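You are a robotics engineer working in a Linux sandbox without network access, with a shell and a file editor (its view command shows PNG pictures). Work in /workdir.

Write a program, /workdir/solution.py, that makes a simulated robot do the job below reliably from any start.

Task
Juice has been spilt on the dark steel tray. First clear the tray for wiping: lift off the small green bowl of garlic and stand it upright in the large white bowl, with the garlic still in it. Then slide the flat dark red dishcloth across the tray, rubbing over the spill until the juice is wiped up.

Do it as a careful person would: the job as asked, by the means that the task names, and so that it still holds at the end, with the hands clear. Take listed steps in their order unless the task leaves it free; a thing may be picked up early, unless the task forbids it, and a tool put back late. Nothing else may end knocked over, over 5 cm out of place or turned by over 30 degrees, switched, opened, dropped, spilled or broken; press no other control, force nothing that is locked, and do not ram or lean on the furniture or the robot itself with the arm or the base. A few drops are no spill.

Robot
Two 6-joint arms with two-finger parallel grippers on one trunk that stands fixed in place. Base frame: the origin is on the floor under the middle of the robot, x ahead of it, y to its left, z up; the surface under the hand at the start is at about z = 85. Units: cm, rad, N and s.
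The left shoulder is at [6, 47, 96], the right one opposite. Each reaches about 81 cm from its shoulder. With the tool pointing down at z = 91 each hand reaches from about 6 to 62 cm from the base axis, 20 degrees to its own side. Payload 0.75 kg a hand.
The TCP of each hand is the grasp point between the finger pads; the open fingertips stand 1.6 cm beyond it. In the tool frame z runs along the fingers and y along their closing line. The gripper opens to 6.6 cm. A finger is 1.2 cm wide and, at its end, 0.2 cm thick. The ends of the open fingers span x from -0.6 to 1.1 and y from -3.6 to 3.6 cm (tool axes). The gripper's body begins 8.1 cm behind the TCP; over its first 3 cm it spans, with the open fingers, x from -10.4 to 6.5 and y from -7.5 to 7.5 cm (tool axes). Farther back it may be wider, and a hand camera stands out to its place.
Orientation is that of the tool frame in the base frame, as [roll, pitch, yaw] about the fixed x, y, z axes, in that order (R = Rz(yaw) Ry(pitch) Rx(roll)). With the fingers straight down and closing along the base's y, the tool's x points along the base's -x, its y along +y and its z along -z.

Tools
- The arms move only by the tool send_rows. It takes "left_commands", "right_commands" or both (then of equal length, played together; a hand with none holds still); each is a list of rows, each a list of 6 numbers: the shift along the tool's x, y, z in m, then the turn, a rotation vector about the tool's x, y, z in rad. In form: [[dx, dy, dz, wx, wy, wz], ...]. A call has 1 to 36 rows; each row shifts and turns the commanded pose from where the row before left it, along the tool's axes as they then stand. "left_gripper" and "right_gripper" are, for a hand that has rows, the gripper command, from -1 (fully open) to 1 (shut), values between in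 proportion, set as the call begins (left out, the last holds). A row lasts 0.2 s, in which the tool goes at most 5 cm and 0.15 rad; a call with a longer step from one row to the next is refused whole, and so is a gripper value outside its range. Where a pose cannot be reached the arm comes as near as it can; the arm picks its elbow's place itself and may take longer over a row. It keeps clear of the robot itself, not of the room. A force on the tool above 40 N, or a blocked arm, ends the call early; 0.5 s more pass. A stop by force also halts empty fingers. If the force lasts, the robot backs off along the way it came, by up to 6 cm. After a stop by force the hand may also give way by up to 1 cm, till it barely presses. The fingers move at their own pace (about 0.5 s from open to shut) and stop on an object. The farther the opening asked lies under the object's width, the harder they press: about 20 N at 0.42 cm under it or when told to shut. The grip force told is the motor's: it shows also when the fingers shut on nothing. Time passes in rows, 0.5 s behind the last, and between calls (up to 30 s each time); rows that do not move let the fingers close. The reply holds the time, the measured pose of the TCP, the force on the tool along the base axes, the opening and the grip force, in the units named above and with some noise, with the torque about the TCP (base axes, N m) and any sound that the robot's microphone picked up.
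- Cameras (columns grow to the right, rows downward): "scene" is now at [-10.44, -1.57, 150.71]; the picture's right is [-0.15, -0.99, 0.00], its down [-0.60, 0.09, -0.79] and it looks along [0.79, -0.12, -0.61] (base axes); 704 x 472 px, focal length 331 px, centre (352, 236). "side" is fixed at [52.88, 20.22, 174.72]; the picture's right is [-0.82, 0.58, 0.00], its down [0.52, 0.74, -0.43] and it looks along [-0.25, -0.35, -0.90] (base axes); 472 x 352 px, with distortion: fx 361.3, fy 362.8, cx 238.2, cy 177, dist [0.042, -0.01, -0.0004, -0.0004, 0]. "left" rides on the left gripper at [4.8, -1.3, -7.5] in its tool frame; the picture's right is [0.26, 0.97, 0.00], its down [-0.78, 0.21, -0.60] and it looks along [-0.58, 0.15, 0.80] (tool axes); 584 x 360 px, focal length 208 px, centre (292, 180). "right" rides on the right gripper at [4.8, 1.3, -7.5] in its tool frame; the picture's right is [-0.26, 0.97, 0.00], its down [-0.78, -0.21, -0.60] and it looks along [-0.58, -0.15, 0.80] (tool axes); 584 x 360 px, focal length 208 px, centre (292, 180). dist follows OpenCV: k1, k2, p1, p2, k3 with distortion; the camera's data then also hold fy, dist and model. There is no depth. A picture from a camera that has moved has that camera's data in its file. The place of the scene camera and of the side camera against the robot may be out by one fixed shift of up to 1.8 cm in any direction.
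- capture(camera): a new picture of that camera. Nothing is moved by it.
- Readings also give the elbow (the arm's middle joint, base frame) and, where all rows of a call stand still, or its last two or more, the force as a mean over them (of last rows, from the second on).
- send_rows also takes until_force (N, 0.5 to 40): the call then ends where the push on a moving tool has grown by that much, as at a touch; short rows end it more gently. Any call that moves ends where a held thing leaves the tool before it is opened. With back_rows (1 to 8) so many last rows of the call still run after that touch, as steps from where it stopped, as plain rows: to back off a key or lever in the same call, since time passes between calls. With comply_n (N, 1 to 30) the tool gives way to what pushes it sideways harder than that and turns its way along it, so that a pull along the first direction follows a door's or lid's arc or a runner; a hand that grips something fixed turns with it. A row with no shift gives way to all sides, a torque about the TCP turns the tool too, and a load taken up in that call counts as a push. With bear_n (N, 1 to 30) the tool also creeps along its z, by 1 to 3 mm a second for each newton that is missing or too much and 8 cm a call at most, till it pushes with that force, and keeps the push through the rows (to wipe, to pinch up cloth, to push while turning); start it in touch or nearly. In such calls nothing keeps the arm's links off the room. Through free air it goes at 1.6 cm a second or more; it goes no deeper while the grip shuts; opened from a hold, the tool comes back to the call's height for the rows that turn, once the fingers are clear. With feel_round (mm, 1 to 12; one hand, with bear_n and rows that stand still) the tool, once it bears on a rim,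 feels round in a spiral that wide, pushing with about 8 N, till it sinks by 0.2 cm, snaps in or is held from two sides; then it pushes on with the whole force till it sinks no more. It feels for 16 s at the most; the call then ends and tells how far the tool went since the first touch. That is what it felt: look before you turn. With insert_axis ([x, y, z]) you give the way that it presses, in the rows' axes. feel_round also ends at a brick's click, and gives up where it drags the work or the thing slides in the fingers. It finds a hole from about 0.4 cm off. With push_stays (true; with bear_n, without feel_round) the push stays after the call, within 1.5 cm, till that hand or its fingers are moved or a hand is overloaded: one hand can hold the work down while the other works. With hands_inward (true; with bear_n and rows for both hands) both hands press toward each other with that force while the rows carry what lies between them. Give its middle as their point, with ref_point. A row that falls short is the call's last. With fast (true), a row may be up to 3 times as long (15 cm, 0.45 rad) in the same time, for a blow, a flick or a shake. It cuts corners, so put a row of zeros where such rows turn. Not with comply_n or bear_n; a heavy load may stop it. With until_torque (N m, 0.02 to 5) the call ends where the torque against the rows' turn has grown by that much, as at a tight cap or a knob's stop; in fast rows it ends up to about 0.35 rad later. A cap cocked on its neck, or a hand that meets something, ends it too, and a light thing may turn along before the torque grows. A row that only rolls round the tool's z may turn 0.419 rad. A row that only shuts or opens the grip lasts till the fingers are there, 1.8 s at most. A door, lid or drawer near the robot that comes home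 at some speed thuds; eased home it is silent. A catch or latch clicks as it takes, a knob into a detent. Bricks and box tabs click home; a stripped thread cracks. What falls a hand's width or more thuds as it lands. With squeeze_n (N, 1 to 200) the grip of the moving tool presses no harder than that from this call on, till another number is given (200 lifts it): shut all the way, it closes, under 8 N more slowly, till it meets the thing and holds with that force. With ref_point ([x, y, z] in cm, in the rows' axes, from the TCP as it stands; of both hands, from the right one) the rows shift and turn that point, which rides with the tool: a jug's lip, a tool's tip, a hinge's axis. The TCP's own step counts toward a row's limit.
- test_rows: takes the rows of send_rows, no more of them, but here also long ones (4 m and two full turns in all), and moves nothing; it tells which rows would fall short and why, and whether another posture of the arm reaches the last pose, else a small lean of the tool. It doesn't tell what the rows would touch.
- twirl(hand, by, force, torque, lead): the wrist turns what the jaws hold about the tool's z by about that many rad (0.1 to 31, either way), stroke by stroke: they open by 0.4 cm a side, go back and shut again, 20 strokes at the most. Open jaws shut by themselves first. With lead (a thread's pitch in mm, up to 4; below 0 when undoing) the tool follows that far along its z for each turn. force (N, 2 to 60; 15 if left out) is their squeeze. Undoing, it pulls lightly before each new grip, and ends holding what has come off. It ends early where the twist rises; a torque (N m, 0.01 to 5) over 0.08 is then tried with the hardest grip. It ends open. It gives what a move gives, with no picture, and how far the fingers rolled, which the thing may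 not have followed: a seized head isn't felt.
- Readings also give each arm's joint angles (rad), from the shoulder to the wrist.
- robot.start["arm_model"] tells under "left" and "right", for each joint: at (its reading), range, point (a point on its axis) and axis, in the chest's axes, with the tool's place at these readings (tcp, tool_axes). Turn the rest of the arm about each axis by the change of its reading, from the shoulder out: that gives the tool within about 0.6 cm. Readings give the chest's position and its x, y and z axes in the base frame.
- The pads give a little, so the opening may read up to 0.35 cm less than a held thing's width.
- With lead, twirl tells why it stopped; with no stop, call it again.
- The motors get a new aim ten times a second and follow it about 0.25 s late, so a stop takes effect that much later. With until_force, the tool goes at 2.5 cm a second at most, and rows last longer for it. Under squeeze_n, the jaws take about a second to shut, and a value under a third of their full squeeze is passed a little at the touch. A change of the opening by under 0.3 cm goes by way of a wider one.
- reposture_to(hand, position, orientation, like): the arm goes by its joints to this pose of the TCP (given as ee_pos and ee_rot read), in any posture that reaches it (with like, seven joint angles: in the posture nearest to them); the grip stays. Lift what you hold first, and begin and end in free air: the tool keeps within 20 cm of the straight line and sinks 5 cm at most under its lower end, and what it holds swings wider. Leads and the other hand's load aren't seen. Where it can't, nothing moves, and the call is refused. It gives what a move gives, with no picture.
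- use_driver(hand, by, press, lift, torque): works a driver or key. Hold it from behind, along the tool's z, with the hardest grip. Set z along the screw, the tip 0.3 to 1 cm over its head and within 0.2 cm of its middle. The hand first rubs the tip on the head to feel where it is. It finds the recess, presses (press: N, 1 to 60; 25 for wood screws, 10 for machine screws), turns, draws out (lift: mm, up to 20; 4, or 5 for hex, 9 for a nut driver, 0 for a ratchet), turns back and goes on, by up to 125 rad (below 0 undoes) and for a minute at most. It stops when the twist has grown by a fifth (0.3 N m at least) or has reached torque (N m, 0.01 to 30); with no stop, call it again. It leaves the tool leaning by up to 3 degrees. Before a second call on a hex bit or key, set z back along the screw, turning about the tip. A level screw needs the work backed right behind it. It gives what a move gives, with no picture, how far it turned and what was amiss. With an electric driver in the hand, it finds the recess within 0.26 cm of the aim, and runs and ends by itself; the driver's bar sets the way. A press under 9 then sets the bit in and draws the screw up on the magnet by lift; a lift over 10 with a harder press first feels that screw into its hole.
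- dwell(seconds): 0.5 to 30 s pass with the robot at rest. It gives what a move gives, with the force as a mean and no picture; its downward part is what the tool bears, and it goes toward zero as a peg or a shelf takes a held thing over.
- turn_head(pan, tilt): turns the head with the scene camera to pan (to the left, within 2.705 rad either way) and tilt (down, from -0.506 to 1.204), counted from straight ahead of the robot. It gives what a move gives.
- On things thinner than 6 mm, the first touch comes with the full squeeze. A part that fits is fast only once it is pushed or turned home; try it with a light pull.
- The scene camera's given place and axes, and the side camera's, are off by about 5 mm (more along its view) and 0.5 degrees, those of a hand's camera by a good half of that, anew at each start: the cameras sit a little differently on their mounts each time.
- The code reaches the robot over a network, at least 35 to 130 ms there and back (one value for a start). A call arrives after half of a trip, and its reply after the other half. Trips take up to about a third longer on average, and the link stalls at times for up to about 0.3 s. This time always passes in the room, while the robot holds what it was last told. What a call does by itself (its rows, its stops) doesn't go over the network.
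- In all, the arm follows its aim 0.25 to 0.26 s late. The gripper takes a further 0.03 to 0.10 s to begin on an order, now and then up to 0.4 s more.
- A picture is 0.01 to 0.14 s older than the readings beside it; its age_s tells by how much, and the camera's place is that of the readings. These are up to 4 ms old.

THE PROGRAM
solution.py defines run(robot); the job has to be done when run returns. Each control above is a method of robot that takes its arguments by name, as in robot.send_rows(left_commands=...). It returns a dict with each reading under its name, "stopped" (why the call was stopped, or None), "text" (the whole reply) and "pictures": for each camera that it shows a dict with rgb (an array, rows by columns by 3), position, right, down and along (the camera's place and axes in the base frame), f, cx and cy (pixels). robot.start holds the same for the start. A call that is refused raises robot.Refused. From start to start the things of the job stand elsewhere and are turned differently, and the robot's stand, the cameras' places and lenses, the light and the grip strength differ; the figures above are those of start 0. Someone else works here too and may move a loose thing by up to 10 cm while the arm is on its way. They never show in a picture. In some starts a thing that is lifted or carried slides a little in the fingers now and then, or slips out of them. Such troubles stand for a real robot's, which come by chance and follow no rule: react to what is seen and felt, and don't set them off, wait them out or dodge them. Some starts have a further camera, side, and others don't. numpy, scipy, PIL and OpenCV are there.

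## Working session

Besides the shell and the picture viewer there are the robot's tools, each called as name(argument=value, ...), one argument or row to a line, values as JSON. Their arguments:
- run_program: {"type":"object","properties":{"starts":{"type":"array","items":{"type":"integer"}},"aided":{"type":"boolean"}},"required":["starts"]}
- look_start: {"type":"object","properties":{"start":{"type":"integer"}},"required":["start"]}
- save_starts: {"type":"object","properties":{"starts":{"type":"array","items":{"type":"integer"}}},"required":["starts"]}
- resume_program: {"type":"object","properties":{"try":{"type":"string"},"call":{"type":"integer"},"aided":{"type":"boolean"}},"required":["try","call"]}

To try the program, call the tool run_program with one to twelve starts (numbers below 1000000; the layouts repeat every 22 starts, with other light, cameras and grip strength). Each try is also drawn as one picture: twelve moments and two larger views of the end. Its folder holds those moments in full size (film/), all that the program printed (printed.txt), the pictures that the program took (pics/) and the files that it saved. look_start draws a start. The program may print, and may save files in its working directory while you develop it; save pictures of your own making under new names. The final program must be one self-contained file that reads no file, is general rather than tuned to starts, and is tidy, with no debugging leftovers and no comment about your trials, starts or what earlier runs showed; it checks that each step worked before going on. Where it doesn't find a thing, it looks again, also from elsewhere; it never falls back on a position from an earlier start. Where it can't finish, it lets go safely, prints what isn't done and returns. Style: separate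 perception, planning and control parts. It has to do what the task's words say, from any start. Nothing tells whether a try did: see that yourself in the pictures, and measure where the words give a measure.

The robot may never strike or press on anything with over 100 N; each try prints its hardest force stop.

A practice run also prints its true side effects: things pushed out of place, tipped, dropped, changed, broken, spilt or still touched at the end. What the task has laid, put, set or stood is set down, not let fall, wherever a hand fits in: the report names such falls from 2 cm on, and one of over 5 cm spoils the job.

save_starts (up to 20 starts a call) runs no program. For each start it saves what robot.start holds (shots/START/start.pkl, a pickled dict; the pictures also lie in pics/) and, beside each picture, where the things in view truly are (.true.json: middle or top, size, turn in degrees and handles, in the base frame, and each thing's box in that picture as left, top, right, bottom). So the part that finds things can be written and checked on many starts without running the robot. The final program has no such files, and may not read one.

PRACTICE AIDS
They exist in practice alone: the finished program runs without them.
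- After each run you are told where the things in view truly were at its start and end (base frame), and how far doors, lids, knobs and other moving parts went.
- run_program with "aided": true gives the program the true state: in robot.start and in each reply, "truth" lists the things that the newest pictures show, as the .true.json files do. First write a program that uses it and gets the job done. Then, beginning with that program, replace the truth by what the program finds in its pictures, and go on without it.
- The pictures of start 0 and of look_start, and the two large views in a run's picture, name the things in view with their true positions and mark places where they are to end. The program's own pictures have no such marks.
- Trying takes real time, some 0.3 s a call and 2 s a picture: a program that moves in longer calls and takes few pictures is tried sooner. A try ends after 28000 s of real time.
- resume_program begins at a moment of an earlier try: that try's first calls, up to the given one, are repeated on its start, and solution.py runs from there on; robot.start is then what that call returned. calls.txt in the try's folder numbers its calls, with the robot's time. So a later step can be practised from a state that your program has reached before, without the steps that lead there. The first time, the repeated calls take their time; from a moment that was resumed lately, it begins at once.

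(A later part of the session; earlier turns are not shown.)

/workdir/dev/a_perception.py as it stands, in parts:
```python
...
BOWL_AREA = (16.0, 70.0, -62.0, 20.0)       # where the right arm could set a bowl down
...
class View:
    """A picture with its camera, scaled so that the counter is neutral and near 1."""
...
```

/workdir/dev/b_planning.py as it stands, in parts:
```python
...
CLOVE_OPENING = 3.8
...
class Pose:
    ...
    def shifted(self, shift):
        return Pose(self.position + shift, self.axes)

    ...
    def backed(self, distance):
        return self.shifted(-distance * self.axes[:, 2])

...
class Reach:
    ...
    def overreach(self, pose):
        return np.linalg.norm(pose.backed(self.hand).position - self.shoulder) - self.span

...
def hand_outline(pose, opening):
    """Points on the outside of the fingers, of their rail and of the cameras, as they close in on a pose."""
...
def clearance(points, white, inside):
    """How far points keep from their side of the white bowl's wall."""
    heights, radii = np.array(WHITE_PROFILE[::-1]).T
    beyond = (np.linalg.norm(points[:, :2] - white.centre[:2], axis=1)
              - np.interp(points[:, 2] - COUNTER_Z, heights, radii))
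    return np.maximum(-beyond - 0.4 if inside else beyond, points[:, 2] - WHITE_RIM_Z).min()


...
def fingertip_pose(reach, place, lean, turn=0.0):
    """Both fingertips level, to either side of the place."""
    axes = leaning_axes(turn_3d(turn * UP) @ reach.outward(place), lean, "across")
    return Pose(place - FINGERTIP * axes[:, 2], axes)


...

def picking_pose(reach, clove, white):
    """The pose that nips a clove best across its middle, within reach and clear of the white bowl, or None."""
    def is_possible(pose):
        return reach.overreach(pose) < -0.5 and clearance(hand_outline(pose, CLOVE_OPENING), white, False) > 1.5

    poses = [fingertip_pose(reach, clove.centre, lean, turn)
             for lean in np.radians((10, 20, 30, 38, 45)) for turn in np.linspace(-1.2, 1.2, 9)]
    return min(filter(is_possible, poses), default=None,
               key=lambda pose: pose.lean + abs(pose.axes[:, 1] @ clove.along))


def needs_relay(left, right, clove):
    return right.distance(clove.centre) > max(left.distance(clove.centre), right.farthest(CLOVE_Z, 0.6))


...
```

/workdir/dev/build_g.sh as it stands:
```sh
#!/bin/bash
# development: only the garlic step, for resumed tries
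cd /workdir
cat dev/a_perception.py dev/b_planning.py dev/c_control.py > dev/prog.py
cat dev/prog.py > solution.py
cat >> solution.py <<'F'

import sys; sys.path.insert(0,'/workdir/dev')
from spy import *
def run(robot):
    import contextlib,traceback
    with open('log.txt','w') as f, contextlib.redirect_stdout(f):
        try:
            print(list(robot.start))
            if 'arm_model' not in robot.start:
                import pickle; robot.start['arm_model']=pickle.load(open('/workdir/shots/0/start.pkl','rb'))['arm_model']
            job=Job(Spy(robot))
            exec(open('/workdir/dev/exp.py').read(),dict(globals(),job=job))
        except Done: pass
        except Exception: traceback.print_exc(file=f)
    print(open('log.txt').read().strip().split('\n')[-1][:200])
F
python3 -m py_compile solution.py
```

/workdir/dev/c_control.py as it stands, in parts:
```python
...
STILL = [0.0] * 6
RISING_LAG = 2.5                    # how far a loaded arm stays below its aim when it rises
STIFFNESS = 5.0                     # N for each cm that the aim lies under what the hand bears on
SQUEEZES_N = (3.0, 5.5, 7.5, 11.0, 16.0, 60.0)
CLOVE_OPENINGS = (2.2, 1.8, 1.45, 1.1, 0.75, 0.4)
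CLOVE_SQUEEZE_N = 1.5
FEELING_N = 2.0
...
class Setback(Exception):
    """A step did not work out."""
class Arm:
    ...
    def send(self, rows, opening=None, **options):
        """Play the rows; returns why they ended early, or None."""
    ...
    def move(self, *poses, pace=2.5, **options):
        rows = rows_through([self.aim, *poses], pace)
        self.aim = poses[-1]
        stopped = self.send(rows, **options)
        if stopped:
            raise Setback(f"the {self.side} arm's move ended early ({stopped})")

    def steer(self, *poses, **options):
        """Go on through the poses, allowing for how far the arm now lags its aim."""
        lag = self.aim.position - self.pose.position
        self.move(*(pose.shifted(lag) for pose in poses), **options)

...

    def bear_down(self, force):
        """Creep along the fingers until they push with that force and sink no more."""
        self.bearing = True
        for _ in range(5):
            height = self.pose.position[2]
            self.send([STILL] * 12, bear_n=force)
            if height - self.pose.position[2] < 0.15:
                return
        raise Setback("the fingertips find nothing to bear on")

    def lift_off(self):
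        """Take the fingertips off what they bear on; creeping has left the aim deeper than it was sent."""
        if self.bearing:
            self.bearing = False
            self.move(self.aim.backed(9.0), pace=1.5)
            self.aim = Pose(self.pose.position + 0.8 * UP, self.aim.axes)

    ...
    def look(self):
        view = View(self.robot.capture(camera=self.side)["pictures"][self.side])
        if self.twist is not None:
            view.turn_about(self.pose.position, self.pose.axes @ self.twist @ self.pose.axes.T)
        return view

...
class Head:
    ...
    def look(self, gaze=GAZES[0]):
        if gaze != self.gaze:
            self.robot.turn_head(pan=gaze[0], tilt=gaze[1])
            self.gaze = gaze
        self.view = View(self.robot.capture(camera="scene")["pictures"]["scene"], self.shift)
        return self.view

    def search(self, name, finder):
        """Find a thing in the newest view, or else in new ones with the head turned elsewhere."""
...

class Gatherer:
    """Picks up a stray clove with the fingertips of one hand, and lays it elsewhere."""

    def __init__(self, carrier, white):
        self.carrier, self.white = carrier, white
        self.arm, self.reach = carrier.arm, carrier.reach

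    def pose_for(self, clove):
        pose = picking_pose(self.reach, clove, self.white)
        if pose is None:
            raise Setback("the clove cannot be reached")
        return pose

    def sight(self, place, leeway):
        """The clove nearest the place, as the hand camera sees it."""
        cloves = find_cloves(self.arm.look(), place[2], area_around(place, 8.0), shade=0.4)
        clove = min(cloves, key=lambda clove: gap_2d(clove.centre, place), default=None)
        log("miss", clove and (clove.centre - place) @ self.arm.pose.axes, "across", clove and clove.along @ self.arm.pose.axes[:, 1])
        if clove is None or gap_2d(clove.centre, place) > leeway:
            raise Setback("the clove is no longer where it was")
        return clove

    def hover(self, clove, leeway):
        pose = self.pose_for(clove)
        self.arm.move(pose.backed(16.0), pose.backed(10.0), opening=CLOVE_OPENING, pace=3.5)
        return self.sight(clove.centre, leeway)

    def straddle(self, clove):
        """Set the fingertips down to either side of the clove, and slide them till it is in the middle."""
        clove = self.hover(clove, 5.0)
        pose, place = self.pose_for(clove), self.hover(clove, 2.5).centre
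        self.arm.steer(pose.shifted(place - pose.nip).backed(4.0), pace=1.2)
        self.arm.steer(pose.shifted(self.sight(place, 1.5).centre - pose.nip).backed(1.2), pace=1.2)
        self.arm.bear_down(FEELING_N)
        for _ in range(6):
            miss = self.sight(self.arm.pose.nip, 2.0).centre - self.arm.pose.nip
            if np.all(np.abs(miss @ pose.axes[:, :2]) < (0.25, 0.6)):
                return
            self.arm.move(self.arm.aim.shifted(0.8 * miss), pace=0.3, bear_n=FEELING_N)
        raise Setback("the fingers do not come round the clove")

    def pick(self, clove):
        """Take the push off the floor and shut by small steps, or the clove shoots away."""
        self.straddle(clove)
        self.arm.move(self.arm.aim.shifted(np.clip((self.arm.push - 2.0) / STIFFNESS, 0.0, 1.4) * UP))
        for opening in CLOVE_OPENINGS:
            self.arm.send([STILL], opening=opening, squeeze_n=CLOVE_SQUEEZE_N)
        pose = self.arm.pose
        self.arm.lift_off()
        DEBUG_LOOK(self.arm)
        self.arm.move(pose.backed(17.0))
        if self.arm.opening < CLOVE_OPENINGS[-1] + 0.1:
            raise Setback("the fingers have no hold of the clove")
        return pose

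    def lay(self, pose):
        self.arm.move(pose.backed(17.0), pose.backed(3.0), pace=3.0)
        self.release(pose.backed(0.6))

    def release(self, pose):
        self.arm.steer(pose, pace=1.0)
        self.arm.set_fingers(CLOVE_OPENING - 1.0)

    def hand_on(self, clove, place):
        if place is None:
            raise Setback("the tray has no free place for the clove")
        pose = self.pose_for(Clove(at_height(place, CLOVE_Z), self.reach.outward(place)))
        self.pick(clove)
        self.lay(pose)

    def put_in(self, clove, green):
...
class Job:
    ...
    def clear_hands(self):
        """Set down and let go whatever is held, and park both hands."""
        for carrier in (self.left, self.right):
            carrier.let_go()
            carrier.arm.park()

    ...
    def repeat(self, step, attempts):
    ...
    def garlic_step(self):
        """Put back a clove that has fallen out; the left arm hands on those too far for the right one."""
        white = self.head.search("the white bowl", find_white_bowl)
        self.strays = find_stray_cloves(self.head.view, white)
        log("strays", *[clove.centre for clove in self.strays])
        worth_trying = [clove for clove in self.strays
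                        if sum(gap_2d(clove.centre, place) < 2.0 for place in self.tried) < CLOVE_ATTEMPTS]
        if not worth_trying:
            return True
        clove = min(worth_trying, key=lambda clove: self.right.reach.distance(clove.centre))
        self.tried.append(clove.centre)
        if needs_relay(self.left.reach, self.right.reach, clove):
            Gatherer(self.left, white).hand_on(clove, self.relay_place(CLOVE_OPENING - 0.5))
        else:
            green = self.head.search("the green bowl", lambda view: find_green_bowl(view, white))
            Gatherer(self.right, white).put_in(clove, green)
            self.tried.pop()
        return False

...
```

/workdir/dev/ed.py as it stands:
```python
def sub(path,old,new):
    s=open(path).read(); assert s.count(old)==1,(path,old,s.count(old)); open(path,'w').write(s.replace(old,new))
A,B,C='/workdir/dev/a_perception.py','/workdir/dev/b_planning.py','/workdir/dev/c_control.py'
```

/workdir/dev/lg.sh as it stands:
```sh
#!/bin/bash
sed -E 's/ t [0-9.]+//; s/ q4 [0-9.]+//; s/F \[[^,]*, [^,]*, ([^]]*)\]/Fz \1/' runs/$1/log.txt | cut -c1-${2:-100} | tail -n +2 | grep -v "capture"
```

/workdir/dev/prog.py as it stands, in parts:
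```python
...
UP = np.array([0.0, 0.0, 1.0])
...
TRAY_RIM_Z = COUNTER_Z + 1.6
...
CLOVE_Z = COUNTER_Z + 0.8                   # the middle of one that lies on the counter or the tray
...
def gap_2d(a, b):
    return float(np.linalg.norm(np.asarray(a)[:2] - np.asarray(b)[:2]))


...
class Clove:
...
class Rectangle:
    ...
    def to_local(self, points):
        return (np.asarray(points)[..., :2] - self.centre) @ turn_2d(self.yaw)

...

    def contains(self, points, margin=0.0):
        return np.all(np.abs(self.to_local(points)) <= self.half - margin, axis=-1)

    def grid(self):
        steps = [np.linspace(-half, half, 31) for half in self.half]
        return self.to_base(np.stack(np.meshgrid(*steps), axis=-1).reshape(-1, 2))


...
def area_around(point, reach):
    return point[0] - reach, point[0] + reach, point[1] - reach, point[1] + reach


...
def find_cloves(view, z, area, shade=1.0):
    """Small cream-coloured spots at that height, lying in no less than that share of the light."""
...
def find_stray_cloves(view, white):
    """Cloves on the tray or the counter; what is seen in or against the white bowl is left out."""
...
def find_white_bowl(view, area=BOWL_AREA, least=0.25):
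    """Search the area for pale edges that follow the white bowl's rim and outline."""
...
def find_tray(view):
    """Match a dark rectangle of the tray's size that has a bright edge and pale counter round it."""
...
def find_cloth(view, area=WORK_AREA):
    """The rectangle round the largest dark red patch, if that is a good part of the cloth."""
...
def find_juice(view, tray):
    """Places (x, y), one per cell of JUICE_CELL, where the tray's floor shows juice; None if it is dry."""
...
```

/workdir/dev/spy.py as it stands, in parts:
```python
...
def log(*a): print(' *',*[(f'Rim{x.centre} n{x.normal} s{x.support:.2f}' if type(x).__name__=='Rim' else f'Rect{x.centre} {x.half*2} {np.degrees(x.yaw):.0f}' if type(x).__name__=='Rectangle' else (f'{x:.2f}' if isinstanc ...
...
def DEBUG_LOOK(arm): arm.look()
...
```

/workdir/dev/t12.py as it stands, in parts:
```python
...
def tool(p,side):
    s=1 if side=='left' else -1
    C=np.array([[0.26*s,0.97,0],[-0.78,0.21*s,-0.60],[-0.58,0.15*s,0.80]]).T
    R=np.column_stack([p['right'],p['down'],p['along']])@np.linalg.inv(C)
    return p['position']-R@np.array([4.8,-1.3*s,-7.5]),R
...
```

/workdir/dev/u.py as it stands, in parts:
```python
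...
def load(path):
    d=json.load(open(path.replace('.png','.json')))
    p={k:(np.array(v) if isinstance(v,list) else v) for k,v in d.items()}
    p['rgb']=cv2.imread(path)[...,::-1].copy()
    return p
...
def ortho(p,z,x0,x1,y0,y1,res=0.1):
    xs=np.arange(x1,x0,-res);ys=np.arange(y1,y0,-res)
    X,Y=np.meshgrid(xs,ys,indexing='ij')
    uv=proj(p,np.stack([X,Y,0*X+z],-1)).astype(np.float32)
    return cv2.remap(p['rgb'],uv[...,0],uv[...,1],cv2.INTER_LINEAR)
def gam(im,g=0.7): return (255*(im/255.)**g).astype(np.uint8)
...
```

```bash
cd /workdir; python3 - <<'E'
import sys;sys.path.insert(0,'/workdir/dev')
from t12 import *
ims=[]
for n in ('014_right','025_right','027_right','005_scene','032_scene'):
    p=load(f'/workdir/runs/023_start1021/pics/{n}.png')
    if 'right' in n: t,R=tool(p,'right');print(n,t.round(1),np.degrees(np.arccos(-R[2,2])).round(0));ims.append(gam(p['rgb']))
    else: ims.append(gam(ortho(p,86,30,75,-40,33,0.125)))
grid(ims,3,'/workdir/viz/a.png')
E
```

```text
014_right [53.5  1.5 89.3] 35.0
025_right [52.6  0.6 91.1] 32.0
027_right [48.  -4.3 95. ] 16.0
```

View /workdir/viz/a.png

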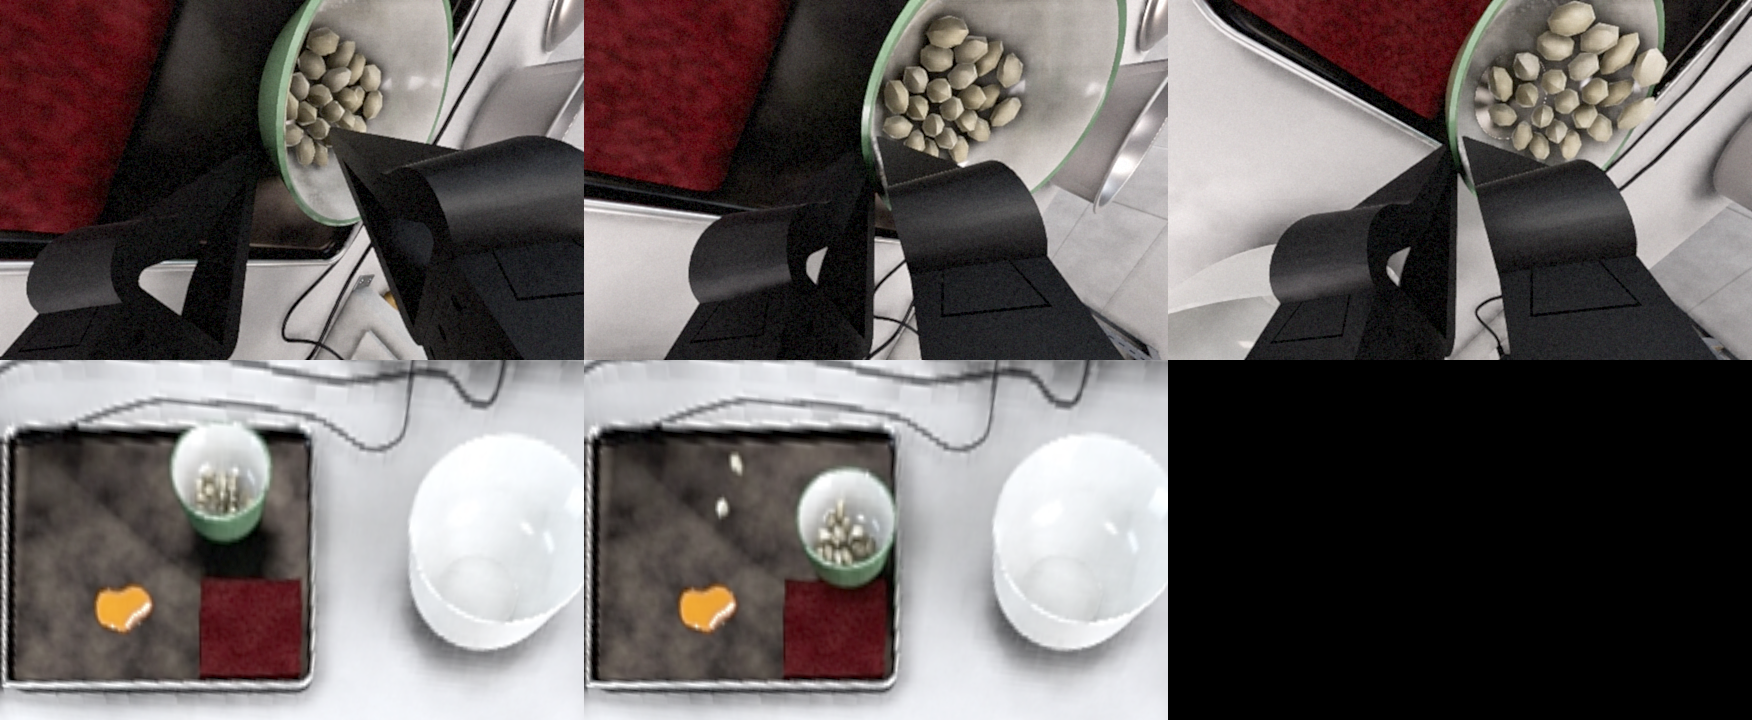

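```bash
cd /workdir; python3 - <<'E'
import sys;sys.path.insert(0,'dev')
from ed import *
sub(A,'''    def contains(self, points, margin=0.0):
        return np.all(np.abs(self.to_local(points)) <= self.half - margin, axis=-1)
''','''    def contains(self, points, margin=0.0):
        return np.all(np.abs(self.to_local(points)) <= self.half - margin, axis=-1)
''')
s=open(B).read()
i=s.index('def picking_pose');j=s.index('def needs_relay')
s=s[:i]+'''def picking_pose(reach, clove, white, tray):
    """The pose that best nips a clove across its middle, clear of the bowl and the tray's edge; or None."""
    def is_possible(pose):
        points = hand_outline(pose, CLOVE_OPENING)
        low = points[points[:, 2] < TRAY_RIM_Z + 0.6]
        on_edge = tray.contains(low, -0.6) & ~tray.contains(low, 1.4)
        return reach.overreach(pose) < -0.5 and clearance(points, white, False) > 1.5 and not on_edge.any()

    poses = [fingertip_pose(reach, clove.centre, lean, turn)
             for lean in np.radians((10, 20, 30, 38, 45)) for turn in np.linspace(-1.4, 1.4, 15)]
    return min(filter(is_possible, poses), default=None,
               key=lambda pose: pose.lean + 0.5 * abs(pose.axes[:, 1] @ clove.along))


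'''+s[j:]
open(B,'w').write(s)
sub(C,'''    def bear_down(self, force):
        """Creep along the fingers until they push with that force and sink no more."""''','''    def bear_down(self, force, **options):
        """Creep on until the fingers push with that force and sink no more."""''')
sub(C,"self.send([STILL] * 12, bear_n=force)","self.send([STILL] * 12, bear_n=force, **options)")
sub(C,"STIFFNESS = 5.0                     # N for each cm that the aim lies under what the hand bears on\n","")
sub(C,"CLOVE_OPENINGS = (2.2, 1.8, 1.45, 1.1, 0.75, 0.4)","CLOVE_OPENINGS = (2.2, 1.8, 1.45, 1.1, 0.75, 0.4, 0.0)")
s=open(C).read()
i=s.index('class Gatherer');j=s.index('    def lay(self')
s=s[:i]+'''class Gatherer:
    """Picks up a stray clove with the fingertips of one hand, and lays it elsewhere."""

    def __init__(self, carrier, white, tray):
        self.carrier, self.white, self.tray = carrier, white, tray
        self.arm, self.reach = carrier.arm, carrier.reach

    def pose_for(self, clove):
        pose = picking_pose(self.reach, clove, self.white, self.tray)
        if pose is None:
            raise Setback("the clove cannot be reached")
        return pose

    def sight(self, place, leeway):
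        """The clove nearest the place, as the hand camera sees it."""
        cloves = find_cloves(self.arm.look(), place[2], area_around(place, 8.0), shade=0.4)
        clove = min(cloves, key=lambda clove: gap_2d(clove.centre, place), default=None)
        log("miss", clove and (clove.centre - place) @ self.arm.pose.axes, "across", clove and clove.along @ self.arm.pose.axes[:, 1])
        if clove is None or gap_2d(clove.centre, place) > leeway:
            raise Setback("the clove is no longer where it was")
        return clove

    def hover(self, pose):
        self.arm.move(pose.backed(16.0), pose.backed(10.0), opening=CLOVE_OPENING, pace=3.5)
        return self.sight(pose.nip, 4.0)

    def touch_down(self, pose):
        """Set the fingertips straight down, then take the push off, which would drag the tray along."""
        self.arm.steer(pose.shifted(1.0 * UP), pace=1.0)
        self.arm.bear_down(FEELING_N, insert_axis=(-UP @ pose.axes).tolist())
        for _ in range(8):
            if self.arm.push > FEELING_N:
                self.arm.move(self.arm.aim.shifted(0.3 * UP))

    def straddle(self, clove):
        """Stand the fingertips to either side of the clove's middle."""
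        pose = self.pose_for(Clove(clove.centre, self.hover(self.pose_for(clove)).along))
        pose = pose.shifted(self.hover(pose).centre - pose.nip)
        self.arm.steer(pose.shifted(3.0 * UP), pace=1.2)
        pose = pose.shifted(self.sight(pose.nip, 1.5).centre - pose.nip)
        for _ in range(4):
            self.touch_down(pose)
            miss = self.sight(self.arm.pose.nip, 2.5).centre - self.arm.pose.nip
            if np.all(np.abs(miss @ pose.axes[:, :2]) < (0.35, 0.7)):
                return
            pose = pose.shifted(miss)
            self.arm.move(self.arm.aim.shifted(3.5 * UP), pace=1.0)
        raise Setback("the fingers do not come round the clove")

    def pick(self, clove):
        """Shut by small steps, or the clove shoots away; returns the pose in which it was taken."""
        self.straddle(clove)
        for opening in CLOVE_OPENINGS:
            self.arm.send([STILL], opening=opening, squeeze_n=CLOVE_SQUEEZE_N)
        pose = self.arm.pose
        self.arm.lift_off()
        DEBUG_LOOK(self.arm)
        self.arm.move(pose.backed(17.0))
        if self.arm.opening < 0.2:
            raise Setback("the fingers have no hold of the clove")
        return pose

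'''+s[j:]
s=s.replace('''        if needs_relay(self.left.reach, self.right.reach, clove):
            Gatherer(self.left, white).hand_on''','''        tray = self.head.search("the tray", find_tray)
        if needs_relay(self.left.reach, self.right.reach, clove):
            Gatherer(self.left, white, tray).hand_on''').replace("Gatherer(self.right, white).put_in","Gatherer(self.right, white, tray).put_in")
open(C,'w').write(s)
E
cat > dev/exp.py <<'E'
rng=np.random.default_rng(2)
places=[(40,-12,0.),(53,0,0.),(30,-14,0.),(44,-11,0.),(52,-1.5,0.),(57,-12,0.),(36,-9,0.),(54,-8.0,0.),(32,-6,0.),(46,-12,0.),(34,-14,0.),(53,-1,0.),(28,2,0.),(40,-10,0)]
last=(46,-9)
for x,y,dz in places:
    job.clear_hands(); job.head.look()
    white=find_white_bowl(job.head.view); cl=find_stray_cloves(job.head.view,white); tray=find_tray(job.head.view)
    g=Gatherer(job.right,white,tray)
    j=find_juice(job.head.view,tray)
    print('SEEN',[tuple(c.centre[:2].round(1).tolist()) for c in cl], find_cloth(job.head.view).centre.round(1), tray.centre.round(1), 0 if j is None else len(j)/16)
    if not cl: break
    c=cl[int(np.argmin([0]))]
    for k in cl:
        if gap_2d(k.centre,last)<gap_2d(c.centre,last): c=k
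    if picking_pose(job.right.reach,c,white,tray) is None: c=cl[-1] if c is cl[0] else cl[0]
    a=rng.uniform(0,np.pi)
    to=picking_pose(job.right.reach,Clove(np.array([x,y,CLOVE_Z+dz]),np.array([np.cos(a),np.sin(a),0])),white,tray)
    if to is None: print('NOPOSE'); continue
    try:
        at=g.pick(c); print('PICKED',c.centre.round(1),'lean',round(np.degrees(at.lean)),'w',job.right.arm.opening,'z',at.position[2]); g.lay(to); last=(x,y)
    except Setback as e: print('FAILED',c.centre.round(1),e)
job.repeat(job.garlic_step, 10); print('left', job.strays)
E
dev/build_g.sh
```

```text
(no output)
```

resume_program(
  try="017_start5",
  call=69,
)

```text
start 5: the program ran to its end; ended at 561 s after 281 calls; force stops 0; side effects: spilled 4 ml or g; something was spilt; picture: runs/036_start5/film.png
truly, at the start (base frame, cm): green bowl middle [56.5, 5.1, 88.0], turned -90.0 degrees; mince bowl top [46.1, -29.6, 85.7], turned -73.0 degrees; dark red dishcloth middle [41.7, 1.8, 86.0], its own corners [[35.6, 8.2, 85.7], [35.5, -4.2, 85.7], [36.0, -4.5, 86.3], [35.9, 8.0, 86.3]], 52% lying open; crescent key middle [31.8, 72.4, 117.3], slid to -0.0 (shut 0.0, open 0.3); round middle key middle [33.1, 73.1, 117.3], slid to -0.0 (shut 0.0, open 0.3); pulse key middle [34.4, 73.8, 117.3], slid to -0.0 (shut 0.0, open 0.3); teal chopper motor middle [31.2, 72.1, 108.3], turned -152.0 degrees; teal chopper lid middle [33.1, 73.1, 99.2], turned -66.0 degrees; steel chopper bowl middle [33.1, 73.1, 91.6], turned -66.0 degrees; white chopper spindle middle [33.1, 73.1, 93.1], turned -90.0 degrees; large white bowl middle [46.1, -29.6, 89.3], turned -73.0 degrees; cooker less key middle [35.3, 42.8, 91.0], slid to -0.0 (shut 0.0, open 0.2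); cooker more key middle [35.3, 39.7, 91.0], slid to -0.0 (shut 0.0, open 0.2); steel stock pot middle [55.5, 47.4, 100.5], turned -90.0 degrees; cooker power key middle [35.3, 36.4, 91.0], slid to -0.0 (shut 0.0, open 0.2); black induction cooker middle [50.7, 47.3, 88.0], turned -90.0 degrees
truly, at the end (base frame, cm): green bowl middle [47.0, -28.5, 88.3], turned -91.0 degrees; mince bowl top [46.0, -29.7, 85.7], turned -71.0 degrees; dark red dishcloth middle [41.7, 1.8, 86.0], its own corners [[35.6, 8.2, 85.7], [35.5, -4.2, 85.7], [36.0, -4.5, 86.3], [35.9, 8.0, 86.3]], 52% lying open; cooker more key middle [35.3, 39.7, 91.0], slid to -0.0 (shut 0.0, open 0.2); cooker less key middle [35.3, 42.8, 91.0], slid to -0.0 (shut 0.0, open 0.2); cooker power key middle [35.3, 36.4, 91.0], slid to -0.0 (shut 0.0, open 0.2); brown bowl middle [29.5, -50.5, 87.6], turned -90.0 degrees; crescent key middle [31.8, 72.4, 117.3], slid to -0.0 (shut 0.0, open 0.3); teal chopper motor middle [31.2, 72.1, 108.3], turned -152.0 degrees; round middle key middle [33.1, 73.1, 117.3], slid to -0.0 (shut 0.0, open 0.3); pulse key middle [34.4, 73.8, 117.3], slid to -0.0 (shut 0.0, open 0.3); large white bowl middle [46.0, -29.7, 89.3], turned -71.0 degrees; teal chopper lid middle [33.1, 73.1, 99.2], turned -66.0 degrees; steel stock pot middle [55.5, 47.4, 100.5], turned -90.0 degrees; black induction cooker middle [50.7, 47.3, 88.0], turned -90.0 degrees; soup spoon middle [36.0, -62.0, 85.9], turned -2.0 degrees
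truly, parts that move: crescent key slides from 0 (shut) to 3 (open) mm: -0 at the start, -0 to -0 on the way, -0 at the end; round middle key slides from 0 (shut) to 3 (open) mm: -0 at the start, -0 to -0 on the way, -0 at the end; pulse key slides from 0 (shut) to 3 (open) mm: -0 at the start, -0 to -0 on the way, -0 at the end; cooker less key slides from 0 (shut) to 2 (open) mm: -0 at the start, -0 to -0 on the way, -0 at the end; cooker more key slides from 0 (shut) to 2 (open) mm: -0 at the start, -0 to -0 on the way, -0 at the end; cooker power key slides from 0 (shut) to 2 (open) mm: -0 at the start, -0 to -0 on the way, -0 at the end; top right drawer unit drawer slides from 0 (shut) to 495 (open) mm: 0 at the start, 0 to 0 on the way, 0 at the end
left [Clove(centre=array([ 63.81, -12.17,  85.8 ]), along=array([-0.97,  0.24,  0.  ])), Clove(centre=array([35.7, -6.2, 85.8]), along=array([1., 0., 0.]))]
```

```bash
cd /workdir; grep -vE '^[0-9]+ |miss' runs/036_start5/log.txt | cut -c1-200 | tail -n +2;  dev/lg.sh 036_start5 100 | awk '/SEEN/{buf=""} {buf=buf"\n"$0} /FAILED/{print buf}' | grep -vE "SEEN" | sed -E 's/ r / /' | head -90
```

```text
SEEN [(53.6, -10.9), (46.7, -9.5)] [40.2  2.9] [48.8 14.5] 36.75
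FAILED [46.7 -9.5 85.8] the right arm's move ended early (out of reach)
SEEN [(53.6, -10.9), (46.7, -9.5)] [40.3  2.8] [48.8 14.5] 36.75
NOPOSE
SEEN [(53.6, -10.9), (46.6, -9.5)] [40.2  2.9] [48.8 14.5] 36.75
FAILED [46.6 -9.5 85.8] the right arm's move ended early (out of reach)
SEEN [(53.7, -10.9), (46.7, -9.5)] [40.2  2.9] [48.8 14.5] 36.625
FAILED [46.7 -9.5 85.8] the right arm's move ended early (out of reach)
SEEN [(53.6, -11.0)] [40.2  2.8] [48.8 14.5] 36.75
NOPOSE
SEEN [(53.6, -10.9)] [40.2  2.9] [48.8 14.5] 36.8125
PICKED [ 53.6 -10.9  85.8] lean 30 w 0.61 z 86.87
SEEN [(54.9, -9.9), (63.9, -12.2)] [40.2  2.9] [48.8 14.5] 36.75
PICKED [54.9 -9.9 85.8] lean 30 w 0.44 z 86.87
SEEN [(34.7, -7.7), (63.9, -12.2)] [40.2  2.9] [48.8 14.5] 36.75
FAILED [34.7 -7.7 85.8] the fingers have no hold of the clove
SEEN [(35.6, -7.4), (63.8, -12.2)] [40.2  2.9] [48.8 14.5] 36.8125
FAILED [35.6 -7.4 85.8] the fingers have no hold of the clove
SEEN [(63.8, -12.2), (36.0, -6.7)] [40.2  2.8] [48.8 14.5] 36.6875
FAILED [36.  -6.7 85.8] the fingers have no hold of the clove
SEEN [(63.8, -12.2), (35.7, -6.2)] [40.2  2.8] [48.8 14.5] 36.75
FAILED [ 63.8 -12.2  85.8] the clove is no longer where it was
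SEEN [(63.9, -12.2), (35.8, -6.2)] [40.2  2.8] [48.8 14.5] 36.8125
NOPOSE
SEEN [(63.8, -12.2), (35.8, -6.2)] [40.2  2.9] [48.8 14.5] 36.75
FAILED [ 63.8 -12.2  85.8] the clove is no longer where it was
SEEN [(63.9, -12.2), (35.7, -6.2)] [40.2  2.8] [48.8 14.5] 36.75
FAILED [ 63.9 -12.2  85.8] the clove is no longer where it was
 * strays [ 63.94 -12.18  85.8 ] [35.7 -6.2 85.8]
Looking afresh: the clove cannot be reached.
 * strays [ 63.87 -12.19  85.8 ] [35.8 -6.2 85.8]
Looking afresh: the clove cannot be reached.
 * strays [ 63.87 -12.21  85.8 ] [35.7 -6.2 85.8]
Looking afresh: the clove cannot be reached.
 * strays [ 63.81 -12.19  85.8 ] [35.8 -6.2 85.8]
Looking afresh: the clove is no longer where it was.
 * strays [ 63.84 -12.17  85.8 ] [35.8 -6.2 85.8]
Looking afresh: the clove is no longer where it was.
 * strays [ 63.84 -12.18  85.8 ] [35.7 -6.2 85.8]
Looking afresh: the clove is no longer where it was.
 * strays [ 63.81 -12.17  85.8 ] [35.7 -6.2 85.8]
left [Clove(centre=array([ 63.81, -12.17,  85.8 ]), along=array([-0.97,  0.24,  0.  ])), Clove(centre=array([35.7, -6.2, 85.8]), along=array([1., 0., 0.]))]

4 14 [44.34, -8.03, 102.32] Fz -3.5 w 3.8 0.1  right hand out of reach, approached as far as the a
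FAILED [46.7 -9.5 85.8] the right arm's move ended early (out of reach)

8 14 [43.9, -7.86, 103.27] Fz -3.4 w 3.8 0.0  right hand out of reach, approached as far as the ar
FAILED [46.6 -9.5 85.8] the right arm's move ended early (out of reach)

11 14 [44.99, -8.58, 95.33] Fz 5.0 w 3.8 0.0 
 * miss [-1.69 -0.46  0.32] across 0.06
13 4 [44.95, -8.53, 95.36] Fz 5.3 w 3.8 0.1 
 * miss [-1.6  -0.49  0.3 ] across -0.13
15 5 [47.3, -10.76, 91.05] Fz 3.4 w 3.8 0.0 
 * miss [-0.15  0.01  0.03] across -0.41
17 3 [47.75, -10.61, 89.93] Fz 5.7 w 3.8 0.1 
18 12 [47.81, -10.59, 88.27] Fz 7.5 w 3.8 0.2 
19 12 [47.83, -10.57, 86.83] Fz 6.4 w 3.8 0.1 
20 12 [47.84, -10.57, 86.82] Fz 8.4 w 3.8 0.0 
21 1 [47.83, -10.58, 86.82] Fz 2.0 w 3.8 0.0 
 * miss [-0.3  -0.41  0.05] across 0.16
23 1 [47.85, -10.55, 86.82] Fz 6.2 w 3.32 1.8 
24 1 [47.85, -10.55, 86.82] Fz 4.5 w 3.32 2.1 
25 1 [47.84, -10.56, 86.82] Fz 4.5 w 3.3 0.9 
26 1 [47.84, -10.57, 86.82] Fz 7.1 w 2.94 1.2 
27 1 [47.73, -10.73, 86.84] Fz -0.8 w 0.99 1.0 
28 1 [47.72, -10.71, 86.83] Fz 0.5 w 0.53 4.3 
29 1 [47.79, -10.66, 86.85] Fz 1.7 w 0.0 18.1 
30 7 [46.53, -10.09, 93.08] Fz -8.9 w 0.0 18.3 
32 4 [45.48, -9.05, 103.13] Fz -1.6 w 0.0 18.1  right hand out of reach, approached as far as the 
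FAILED [46.7 -9.5 85.8] the right arm's move ended early (out of reach)

102 23 [33.83, -9.8, 98.95] Fz 6.3 w 3.84 0.1 
 * miss [ 0.44 -1.8  -0.07] across 0.50
104 4 [33.93, -9.66, 99.2] Fz 6.8 w 3.84 0.1 
 * miss [ 0.5  -1.77 -0.08] across 0.31
106 8 [36.04, -9.1, 90.08] Fz 6.5 w 3.84 0.0 
 * miss [ 0.11 -0.19 -0.02] across 0.40
108 2 [36.13, -9.33, 88.39] Fz 6.4 w 3.84 0.1 
109 12 [36.17, -9.33, 87.34] Fz 6.5 w 3.84 0.0 
110 12 [36.2, -9.35, 86.92] Fz 8.9 w 3.84 0.1 
111 12 [36.2, -9.35, 86.92] Fz 8.3 w 3.84 0.1 
112 1 [36.2, -9.36, 86.92] Fz 3.7 w 3.84 0.1 
113 1 [36.18, -9.38, 86.92] Fz -0.5 w 3.84 0.1 
 * miss [-0.28 -0.03  0.05] across 0.29
115 1 [35.98, -9.48, 86.89] Fz -0.3 w 2.1 0.2 
116 1 [36.0, -9.51, 86.89] Fz 3.5 w 1.78 0.0 
117 1 [35.95, -9.55, 86.88] Fz -1.1 w 1.49 0.0 
118 1 [35.94, -9.54, 86.88] Fz 2.0 w 1.11 0.0 
119 1 [35.98, -9.58, 86.88] Fz 1.4 w 0.67 0.9 
120 1 [36.08, -9.6, 86.88] Fz 1.8 w 0.32 0.1 
121 1 [36.05, -9.58, 86.88] Fz 2.0 w 0.0 25.1 
122 7 [35.13, -10.99, 94.17] Fz -10.6 w 0.0 25.4 
124 4 [34.8, -11.82, 102.82] Fz -10.7 w 0.0 25.2 
FAILED [34.7 -7.7 85.8] the fingers have no hold of the clove

127 30 [36.65, -9.34, 98.9] Fz 6.5 w 3.8 0.0 
 * miss [ 1.34 -1.1  -0.23] across 0.99
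129 8 [35.48, -9.36, 98.79] Fz 6.8 w 3.8 0.1 
 * miss [ 0.68 -1.71 -0.11] across 0.75
131 8 [37.03, -8.45, 90.33] Fz 6.6 w 3.8 0.0 
 * miss [ 0.12 -0.1  -0.02] across 0.75
133 3 [37.0, -8.89, 88.37] Fz 7.1 w 3.8 0.0 
134 12 [37.08, -8.87, 87.3] Fz 5.7 w 3.8 0.0 
135 12 [37.1, -8.91, 86.92] Fz 6.9 w 3.8 0.2 
136 12 [37.1, -8.91, 86.92] Fz 8.5 w 3.8 0.0 
137 1 [37.1, -8.92, 86.92] Fz 2.5 w 3.8 0.2 
138 1 [37.08, -8.93, 86.93] Fz 1.0 w 3.78 0.0 
 * miss [-0.15 -0.12  0.03] across 0.73
140 1 [36.87, -9.06, 86.88] Fz 1.3 w 1.99 0.0 
141 1 [36.86, -9.05, 86.88] Fz 1.1 w 1.6 0.5 
142 1 [36.89, -9.08, 86.88] Fz 1.7 w 1.45 0.5 
143 1 [36.96, -9.06, 86.89] Fz -1.3 w 1.05 0.0 
144 1 [36.91, -9.05, 86.88] Fz -0.4 w 0.84 0.2 
145 1 [36.87, -9.11, 86.89] Fz 0.7 w 0.4 0.1 
146 1 [36.97, -9.12, 86.87] Fz 1.9 w 0.0 20.3 
147 7 [36.28, -10.61, 94.09] Fz -9.8 w 0.0 19.4 
149 4 [36.38, -11.65, 102.89] Fz -10.8 w 0.0 19.7 
FAILED [35.6 -7.4 85.8] the fingers have no hold of the clove

152 27 [36.21, -8.78, 98.87] Fz 7.5 w 3.8 0.0 
 * miss [ 1.03 -1.53 -0.16] across 1.00
154 4 [36.42, -8.69, 98.91] Fz 6.8 w 3.8 0.0 
 * miss [ 0.94 -1.57 -0.15] across 1.00
156 8 [37.41, -7.81, 90.3] Fz 6.0 w 3.8 0.1 
 * miss [ 0.26 -0.07 -0.05] across 0.99
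158 2 [37.55, -8.21, 88.31] Fz 7.1 w 3.8 0.1 
159 12 [37.53, -8.24, 87.59] Fz 6.2 w 3.8 0.1 
160 12 [37.61, -8.2, 86.93] Fz 8.0 w 3.8 0.1 
161 12 [37.61, -8.2, 86.93] Fz 7.6 w 3.8 0.0 
162 1 [37.61, -8.2, 86.93] Fz 5.1 w 3.8 0.0 
163 1 [37.59, -8.21, 86.93] Fz -0.2 w 3.78 0.0 
```

```bash
cd /workdir; mkdir -p dev/gatherer; cp dev/a_perception.py dev/b_planning.py dev/c_control.py dev/gatherer/; cp dev/v2/a_perception.py dev/v2/b_planning.py dev/v2/c_control.py dev/; dev/build.sh final; md5sum solution.py; sed -n '/^class Job/,$p' dev/c_control.py
```

```text
b2899e8fbb0480ed8f8aca8ee3931450  solution.py
class Job:
    """The two steps. Each looks from parked hands, and acts unless it finds its work done."""

    def __init__(self, robot):
        self.robot = robot  # dev
        self.head = Head(robot)
        self.left, self.right = (Carrier(Arm(robot, side), self.head) for side in ("left", "right"))
        self.wiper = Wiper(self.left.arm, self.head)
        self.has_garlic = True
        self.rounds = 0
        self.cloth_home = None
        self.wet = None             # all places where juice has been seen

    def clear_hands(self):
        """Set down and let go whatever is held, and park both hands."""
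        self.wiper.lift_off()
        for carrier in (self.left, self.right):
            carrier.let_go()
            carrier.arm.park()

    def withdraw(self):
        try:
            self.clear_hands()
        except Setback as setback:
            print(f"The hands are not parked: {setback}.")

    def repeat(self, step, attempts):
        trouble = "the attempts ran out"
        for _ in range(attempts):
            try:
                self.clear_hands()
                self.head.look()
                DEBUG_SIDE(self.robot)
                if step():
                    return
            except Setback as setback:
                trouble = setback
                print(f"Looking afresh: {setback}.")
        raise Setback(trouble)

    def bowl_step(self):
        white = self.head.search("the white bowl", find_white_bowl)
        green = self.head.search("the green bowl", lambda view: find_green_bowl(view, white))
        log("scene", green, white)
        carrier, pinch, place = self.choose_carrier(green, white)
        log(carrier.arm.side, "relay", place)
        seen, close_view = carrier.hover(pinch, green)
        self.has_garlic = shows_garlic(close_view, seen)
        if is_inside(green, white) and min(seen.tilt, green.tilt) < LEANING:
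            return True
        shift = self.head.align(seen, green)
        white.centre = white.centre + shift
        carrier.grip(seen, white)
        if place is None:
            carrier.stand_in(white)
        else:
            carrier.stand_on_tray(place + shift[:2], white)
        return False

    def choose_carrier(self, green, white):
        """The right arm, or else the left one with a place on the tray to hand the bowl on at."""
        if is_inside(green, white):
            return self.right, Pinch(self.right.reach, heading=0.0, raised=0.0, play=1.5), None
        right_pinch, right_strain = best_pinch(self.right.reach, green, white)
        left_pinch, left_strain = best_pinch(self.left.reach, green, white)
        if right_strain > EASY_STRAIN and left_strain < right_strain - 0.15:
            place = relay_place((self.left.reach, self.right.reach), *self.head.survey_tray())
            if place is not None:
                _, strain = best_pinch(self.right.reach, Rim(at_height(place, GREEN_RIM_Z), UP), white)
                if strain < right_strain - 0.12:
                    return self.left, left_pinch, place
        return self.right, right_pinch, None

    def wipe_step(self):
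        tray, cloth, juice = self.head.survey_tray()
        log("juice", 0.0 if juice is None else len(juice) * JUICE_CELL ** 2, tray, cloth)
        if self.wet is None:
            self.wet = self.head.search("the juice", lambda view: find_juice(view, tray))
            self.cloth_home = cloth
        elif juice is not None:
            self.wet = np.concatenate([self.wet, juice])
        elif self.rounds >= LEAST_ROUNDS:
            return True
        room = cloth_room(tray, cloth)
        strokes = rubbing_strokes(self.wiper.arm.reach, room, self.wet)
        rest = cloth_rest(room, self.cloth_home.centre, self.wet)
        self.wiper.slide(cloth, [*strokes, rest], squaring_turn(cloth, self.cloth_home))
        self.rounds += 1
        return False


def run(robot):
    job = Job(robot)
    undone = ["the green bowl does not stand in the white one", "the juice is not wiped up"]
    try:
        for step, attempts in ((job.bowl_step, BOWL_ATTEMPTS), (job.wipe_step, WIPE_ATTEMPTS)):
            job.repeat(step, attempts)
            undone.pop(0)
    except Setback as setback:
        print(f"Giving up: {setback}.")
        job.withdraw()
    if not job.has_garlic:
        undone.append("the garlic is not to be seen in the green bowl")
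    if undone:
        print(f"Not done: {'; '.join(undone)}.")
    else:
        print("The green bowl stands in the white one and the tray is wiped.")
```

```bash
cd /workdir; cat > dev/t15.py <<'E'
import sys;sys.path.insert(0,'/workdir/dev')
from u import *
from a_perception import *
from multiprocessing import Pool
def one(d):
    fs=[f for f in sorted(glob.glob(d+'/pics/*_scene.png')) if not f.endswith('000_scene.png')]
    if len(fs)<2: return None
    w=find_white_bowl(View(load(fs[0])))
    if w is None: return None
    v=View(load(fs[1])); rng=np.random.default_rng(len(d)+int(d.split('start')[1]))
    loc=find_white_bowl(v,area_around(w.centre,4.),0.0); g=find_white_bowl(v,least=0.0)
    wrong=[]
    for k in range(4):
        a=rng.uniform(0,6.28);r=rng.uniform(5.5,10)
        x=find_white_bowl(v,area_around(w.centre+r*np.array([np.cos(a),np.sin(a),0]),4.),0.0)
        if gap_2d(x.centre,w.centre)>1.5: wrong.append(x.support)
    return d.split('/')[-1],w.support,loc.support,gap_2d(loc.centre,w.centre),g.support,gap_2d(g.centre,w.centre),max(wrong,default=0)
ds=[d for d in sorted(glob.glob('/workdir/runs/0*')) if d.split('/')[-1][:3] in ('018','019','020','021','022','023')]
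with Pool(4) as p: R=[r for r in p.map(one,ds) if r]
print(len(R))
for r in sorted(R,key=lambda r:r[2])[:8]: print(r[0],np.round(r[1:],2))
print('worst gap',max(r[3] for r in R),max(r[5] for r in R),'wrong',sorted(round(r[6],2) for r in R)[-8:])
E
python3 dev/t15.py
```

```text
41
020_start113 [0.46 0.26 0.28 0.26 0.22 0.17]
018_start17 [0.5  0.28 0.28 0.28 0.   0.09]
019_start105 [0.47 0.29 0.14 0.27 0.1  0.18]
023_start1013 [0.46 0.3  0.22 0.3  0.22 0.1 ]
019_start111 [0.47 0.35 0.36 0.35 0.36 0.21]
018_start21 [0.49 0.37 0.2  0.36 0.2  0.13]
023_start1016 [0.41 0.37 0.91 0.37 0.64 0.16]
019_start109 [0.48 0.38 1.17 0.37 1.25 0.31]
worst gap 1.1661903789690657 1.2529964086141625 wrong [0.2, 0.2, 0.21, 0.22, 0.22, 0.23, 0.31, 0.32]
```

```bash
cd /workdir; cat > dev/t16.py <<'E'
import sys,time;sys.path.insert(0,'/workdir/dev')
from u import *
from a_perception import *
from multiprocessing import Pool
def one(d):
    fs=[f for f in sorted(glob.glob(d+'/pics/*_scene.png')) if not f.endswith('000_scene.png')]
    R=sorted(glob.glob(d+'/pics/*_right.png'))
    if len(fs)<2 or not R: return []
    fs=[f for f in fs if os.path.basename(f)<os.path.basename(R[-1])]
    w=find_white_bowl(View(load(fs[0])))
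    if w is None: return []
    out=[]
    for f in fs[1:]:
        v=View(load(f)); t=time.process_time()
        g=find_white_bowl(v,least=0.0);t=time.process_time()-t
        loc=find_white_bowl(v,area_around(w.centre,4.),0.0)
        c=w.centre;B=BOWL_AREA
        parts=[(B[0],c[0]-5,B[2],B[3]),(c[0]+5,B[1],B[2],B[3]),(B[0],B[1],B[2],c[1]-5),(B[0],B[1],c[1]+5,B[3])]
        other=max(find_white_bowl(v,p,0.0).support for p in parts if p[1]>p[0])
        out.append((f.split('runs/')[1],loc.support,gap_2d(loc.centre,w.centre),g.support,gap_2d(g.centre,w.centre),other,t))
    return out
ds=[d for d in sorted(glob.glob('/workdir/runs/0*')) if d.split('/')[-1][:3] in ('018','019','020','021','022','023')]
with Pool(4) as p: R=sum(p.map(one,ds),[])
print(len(R))
for r in sorted(R,key=lambda r:r[1]-r[5])[:8]: print(r[0],np.round(r[1:],2))
print('lowest',sorted(round(r[1],2) for r in R)[:8],'worst gap',max(r[2] for r in R),max(r[4] for r in R),'false',sorted(round(r[5],2) for r in R)[-8:])
E
python3 dev/t16.py
```

```text
165
023_start1016/pics/028_scene.png [0.24 0.2  0.24 0.2  0.17 0.16]
023_start1023/pics/064_scene.png [0.26 0.6  0.26 0.22 0.17 0.1 ]
020_start113/pics/028_scene.png [0.26 0.28 0.26 0.22 0.17 0.1 ]
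018_start17/pics/028_scene.png [0.28 0.28 0.28 0.   0.18 0.1 ]
023_start1015/pics/058_scene.png [0.29 0.2  0.29 0.1  0.19 0.11]
023_start1013/pics/029_scene.png [0.29 0.94 0.29 0.86 0.19 0.12]
023_start1019/pics/032_scene.png [0.31 0.36 0.32 0.36 0.21 0.11]
021_start121/pics/069_scene.png [0.26 0.45 0.27 0.42 0.15 0.11]
lowest [0.24, 0.26, 0.26, 0.26, 0.28, 0.29, 0.29, 0.29] worst gap 1.1661903789690657 1.2529964086141625 false [0.2, 0.2, 0.2, 0.2, 0.21, 0.21, 0.22, 0.22]
```

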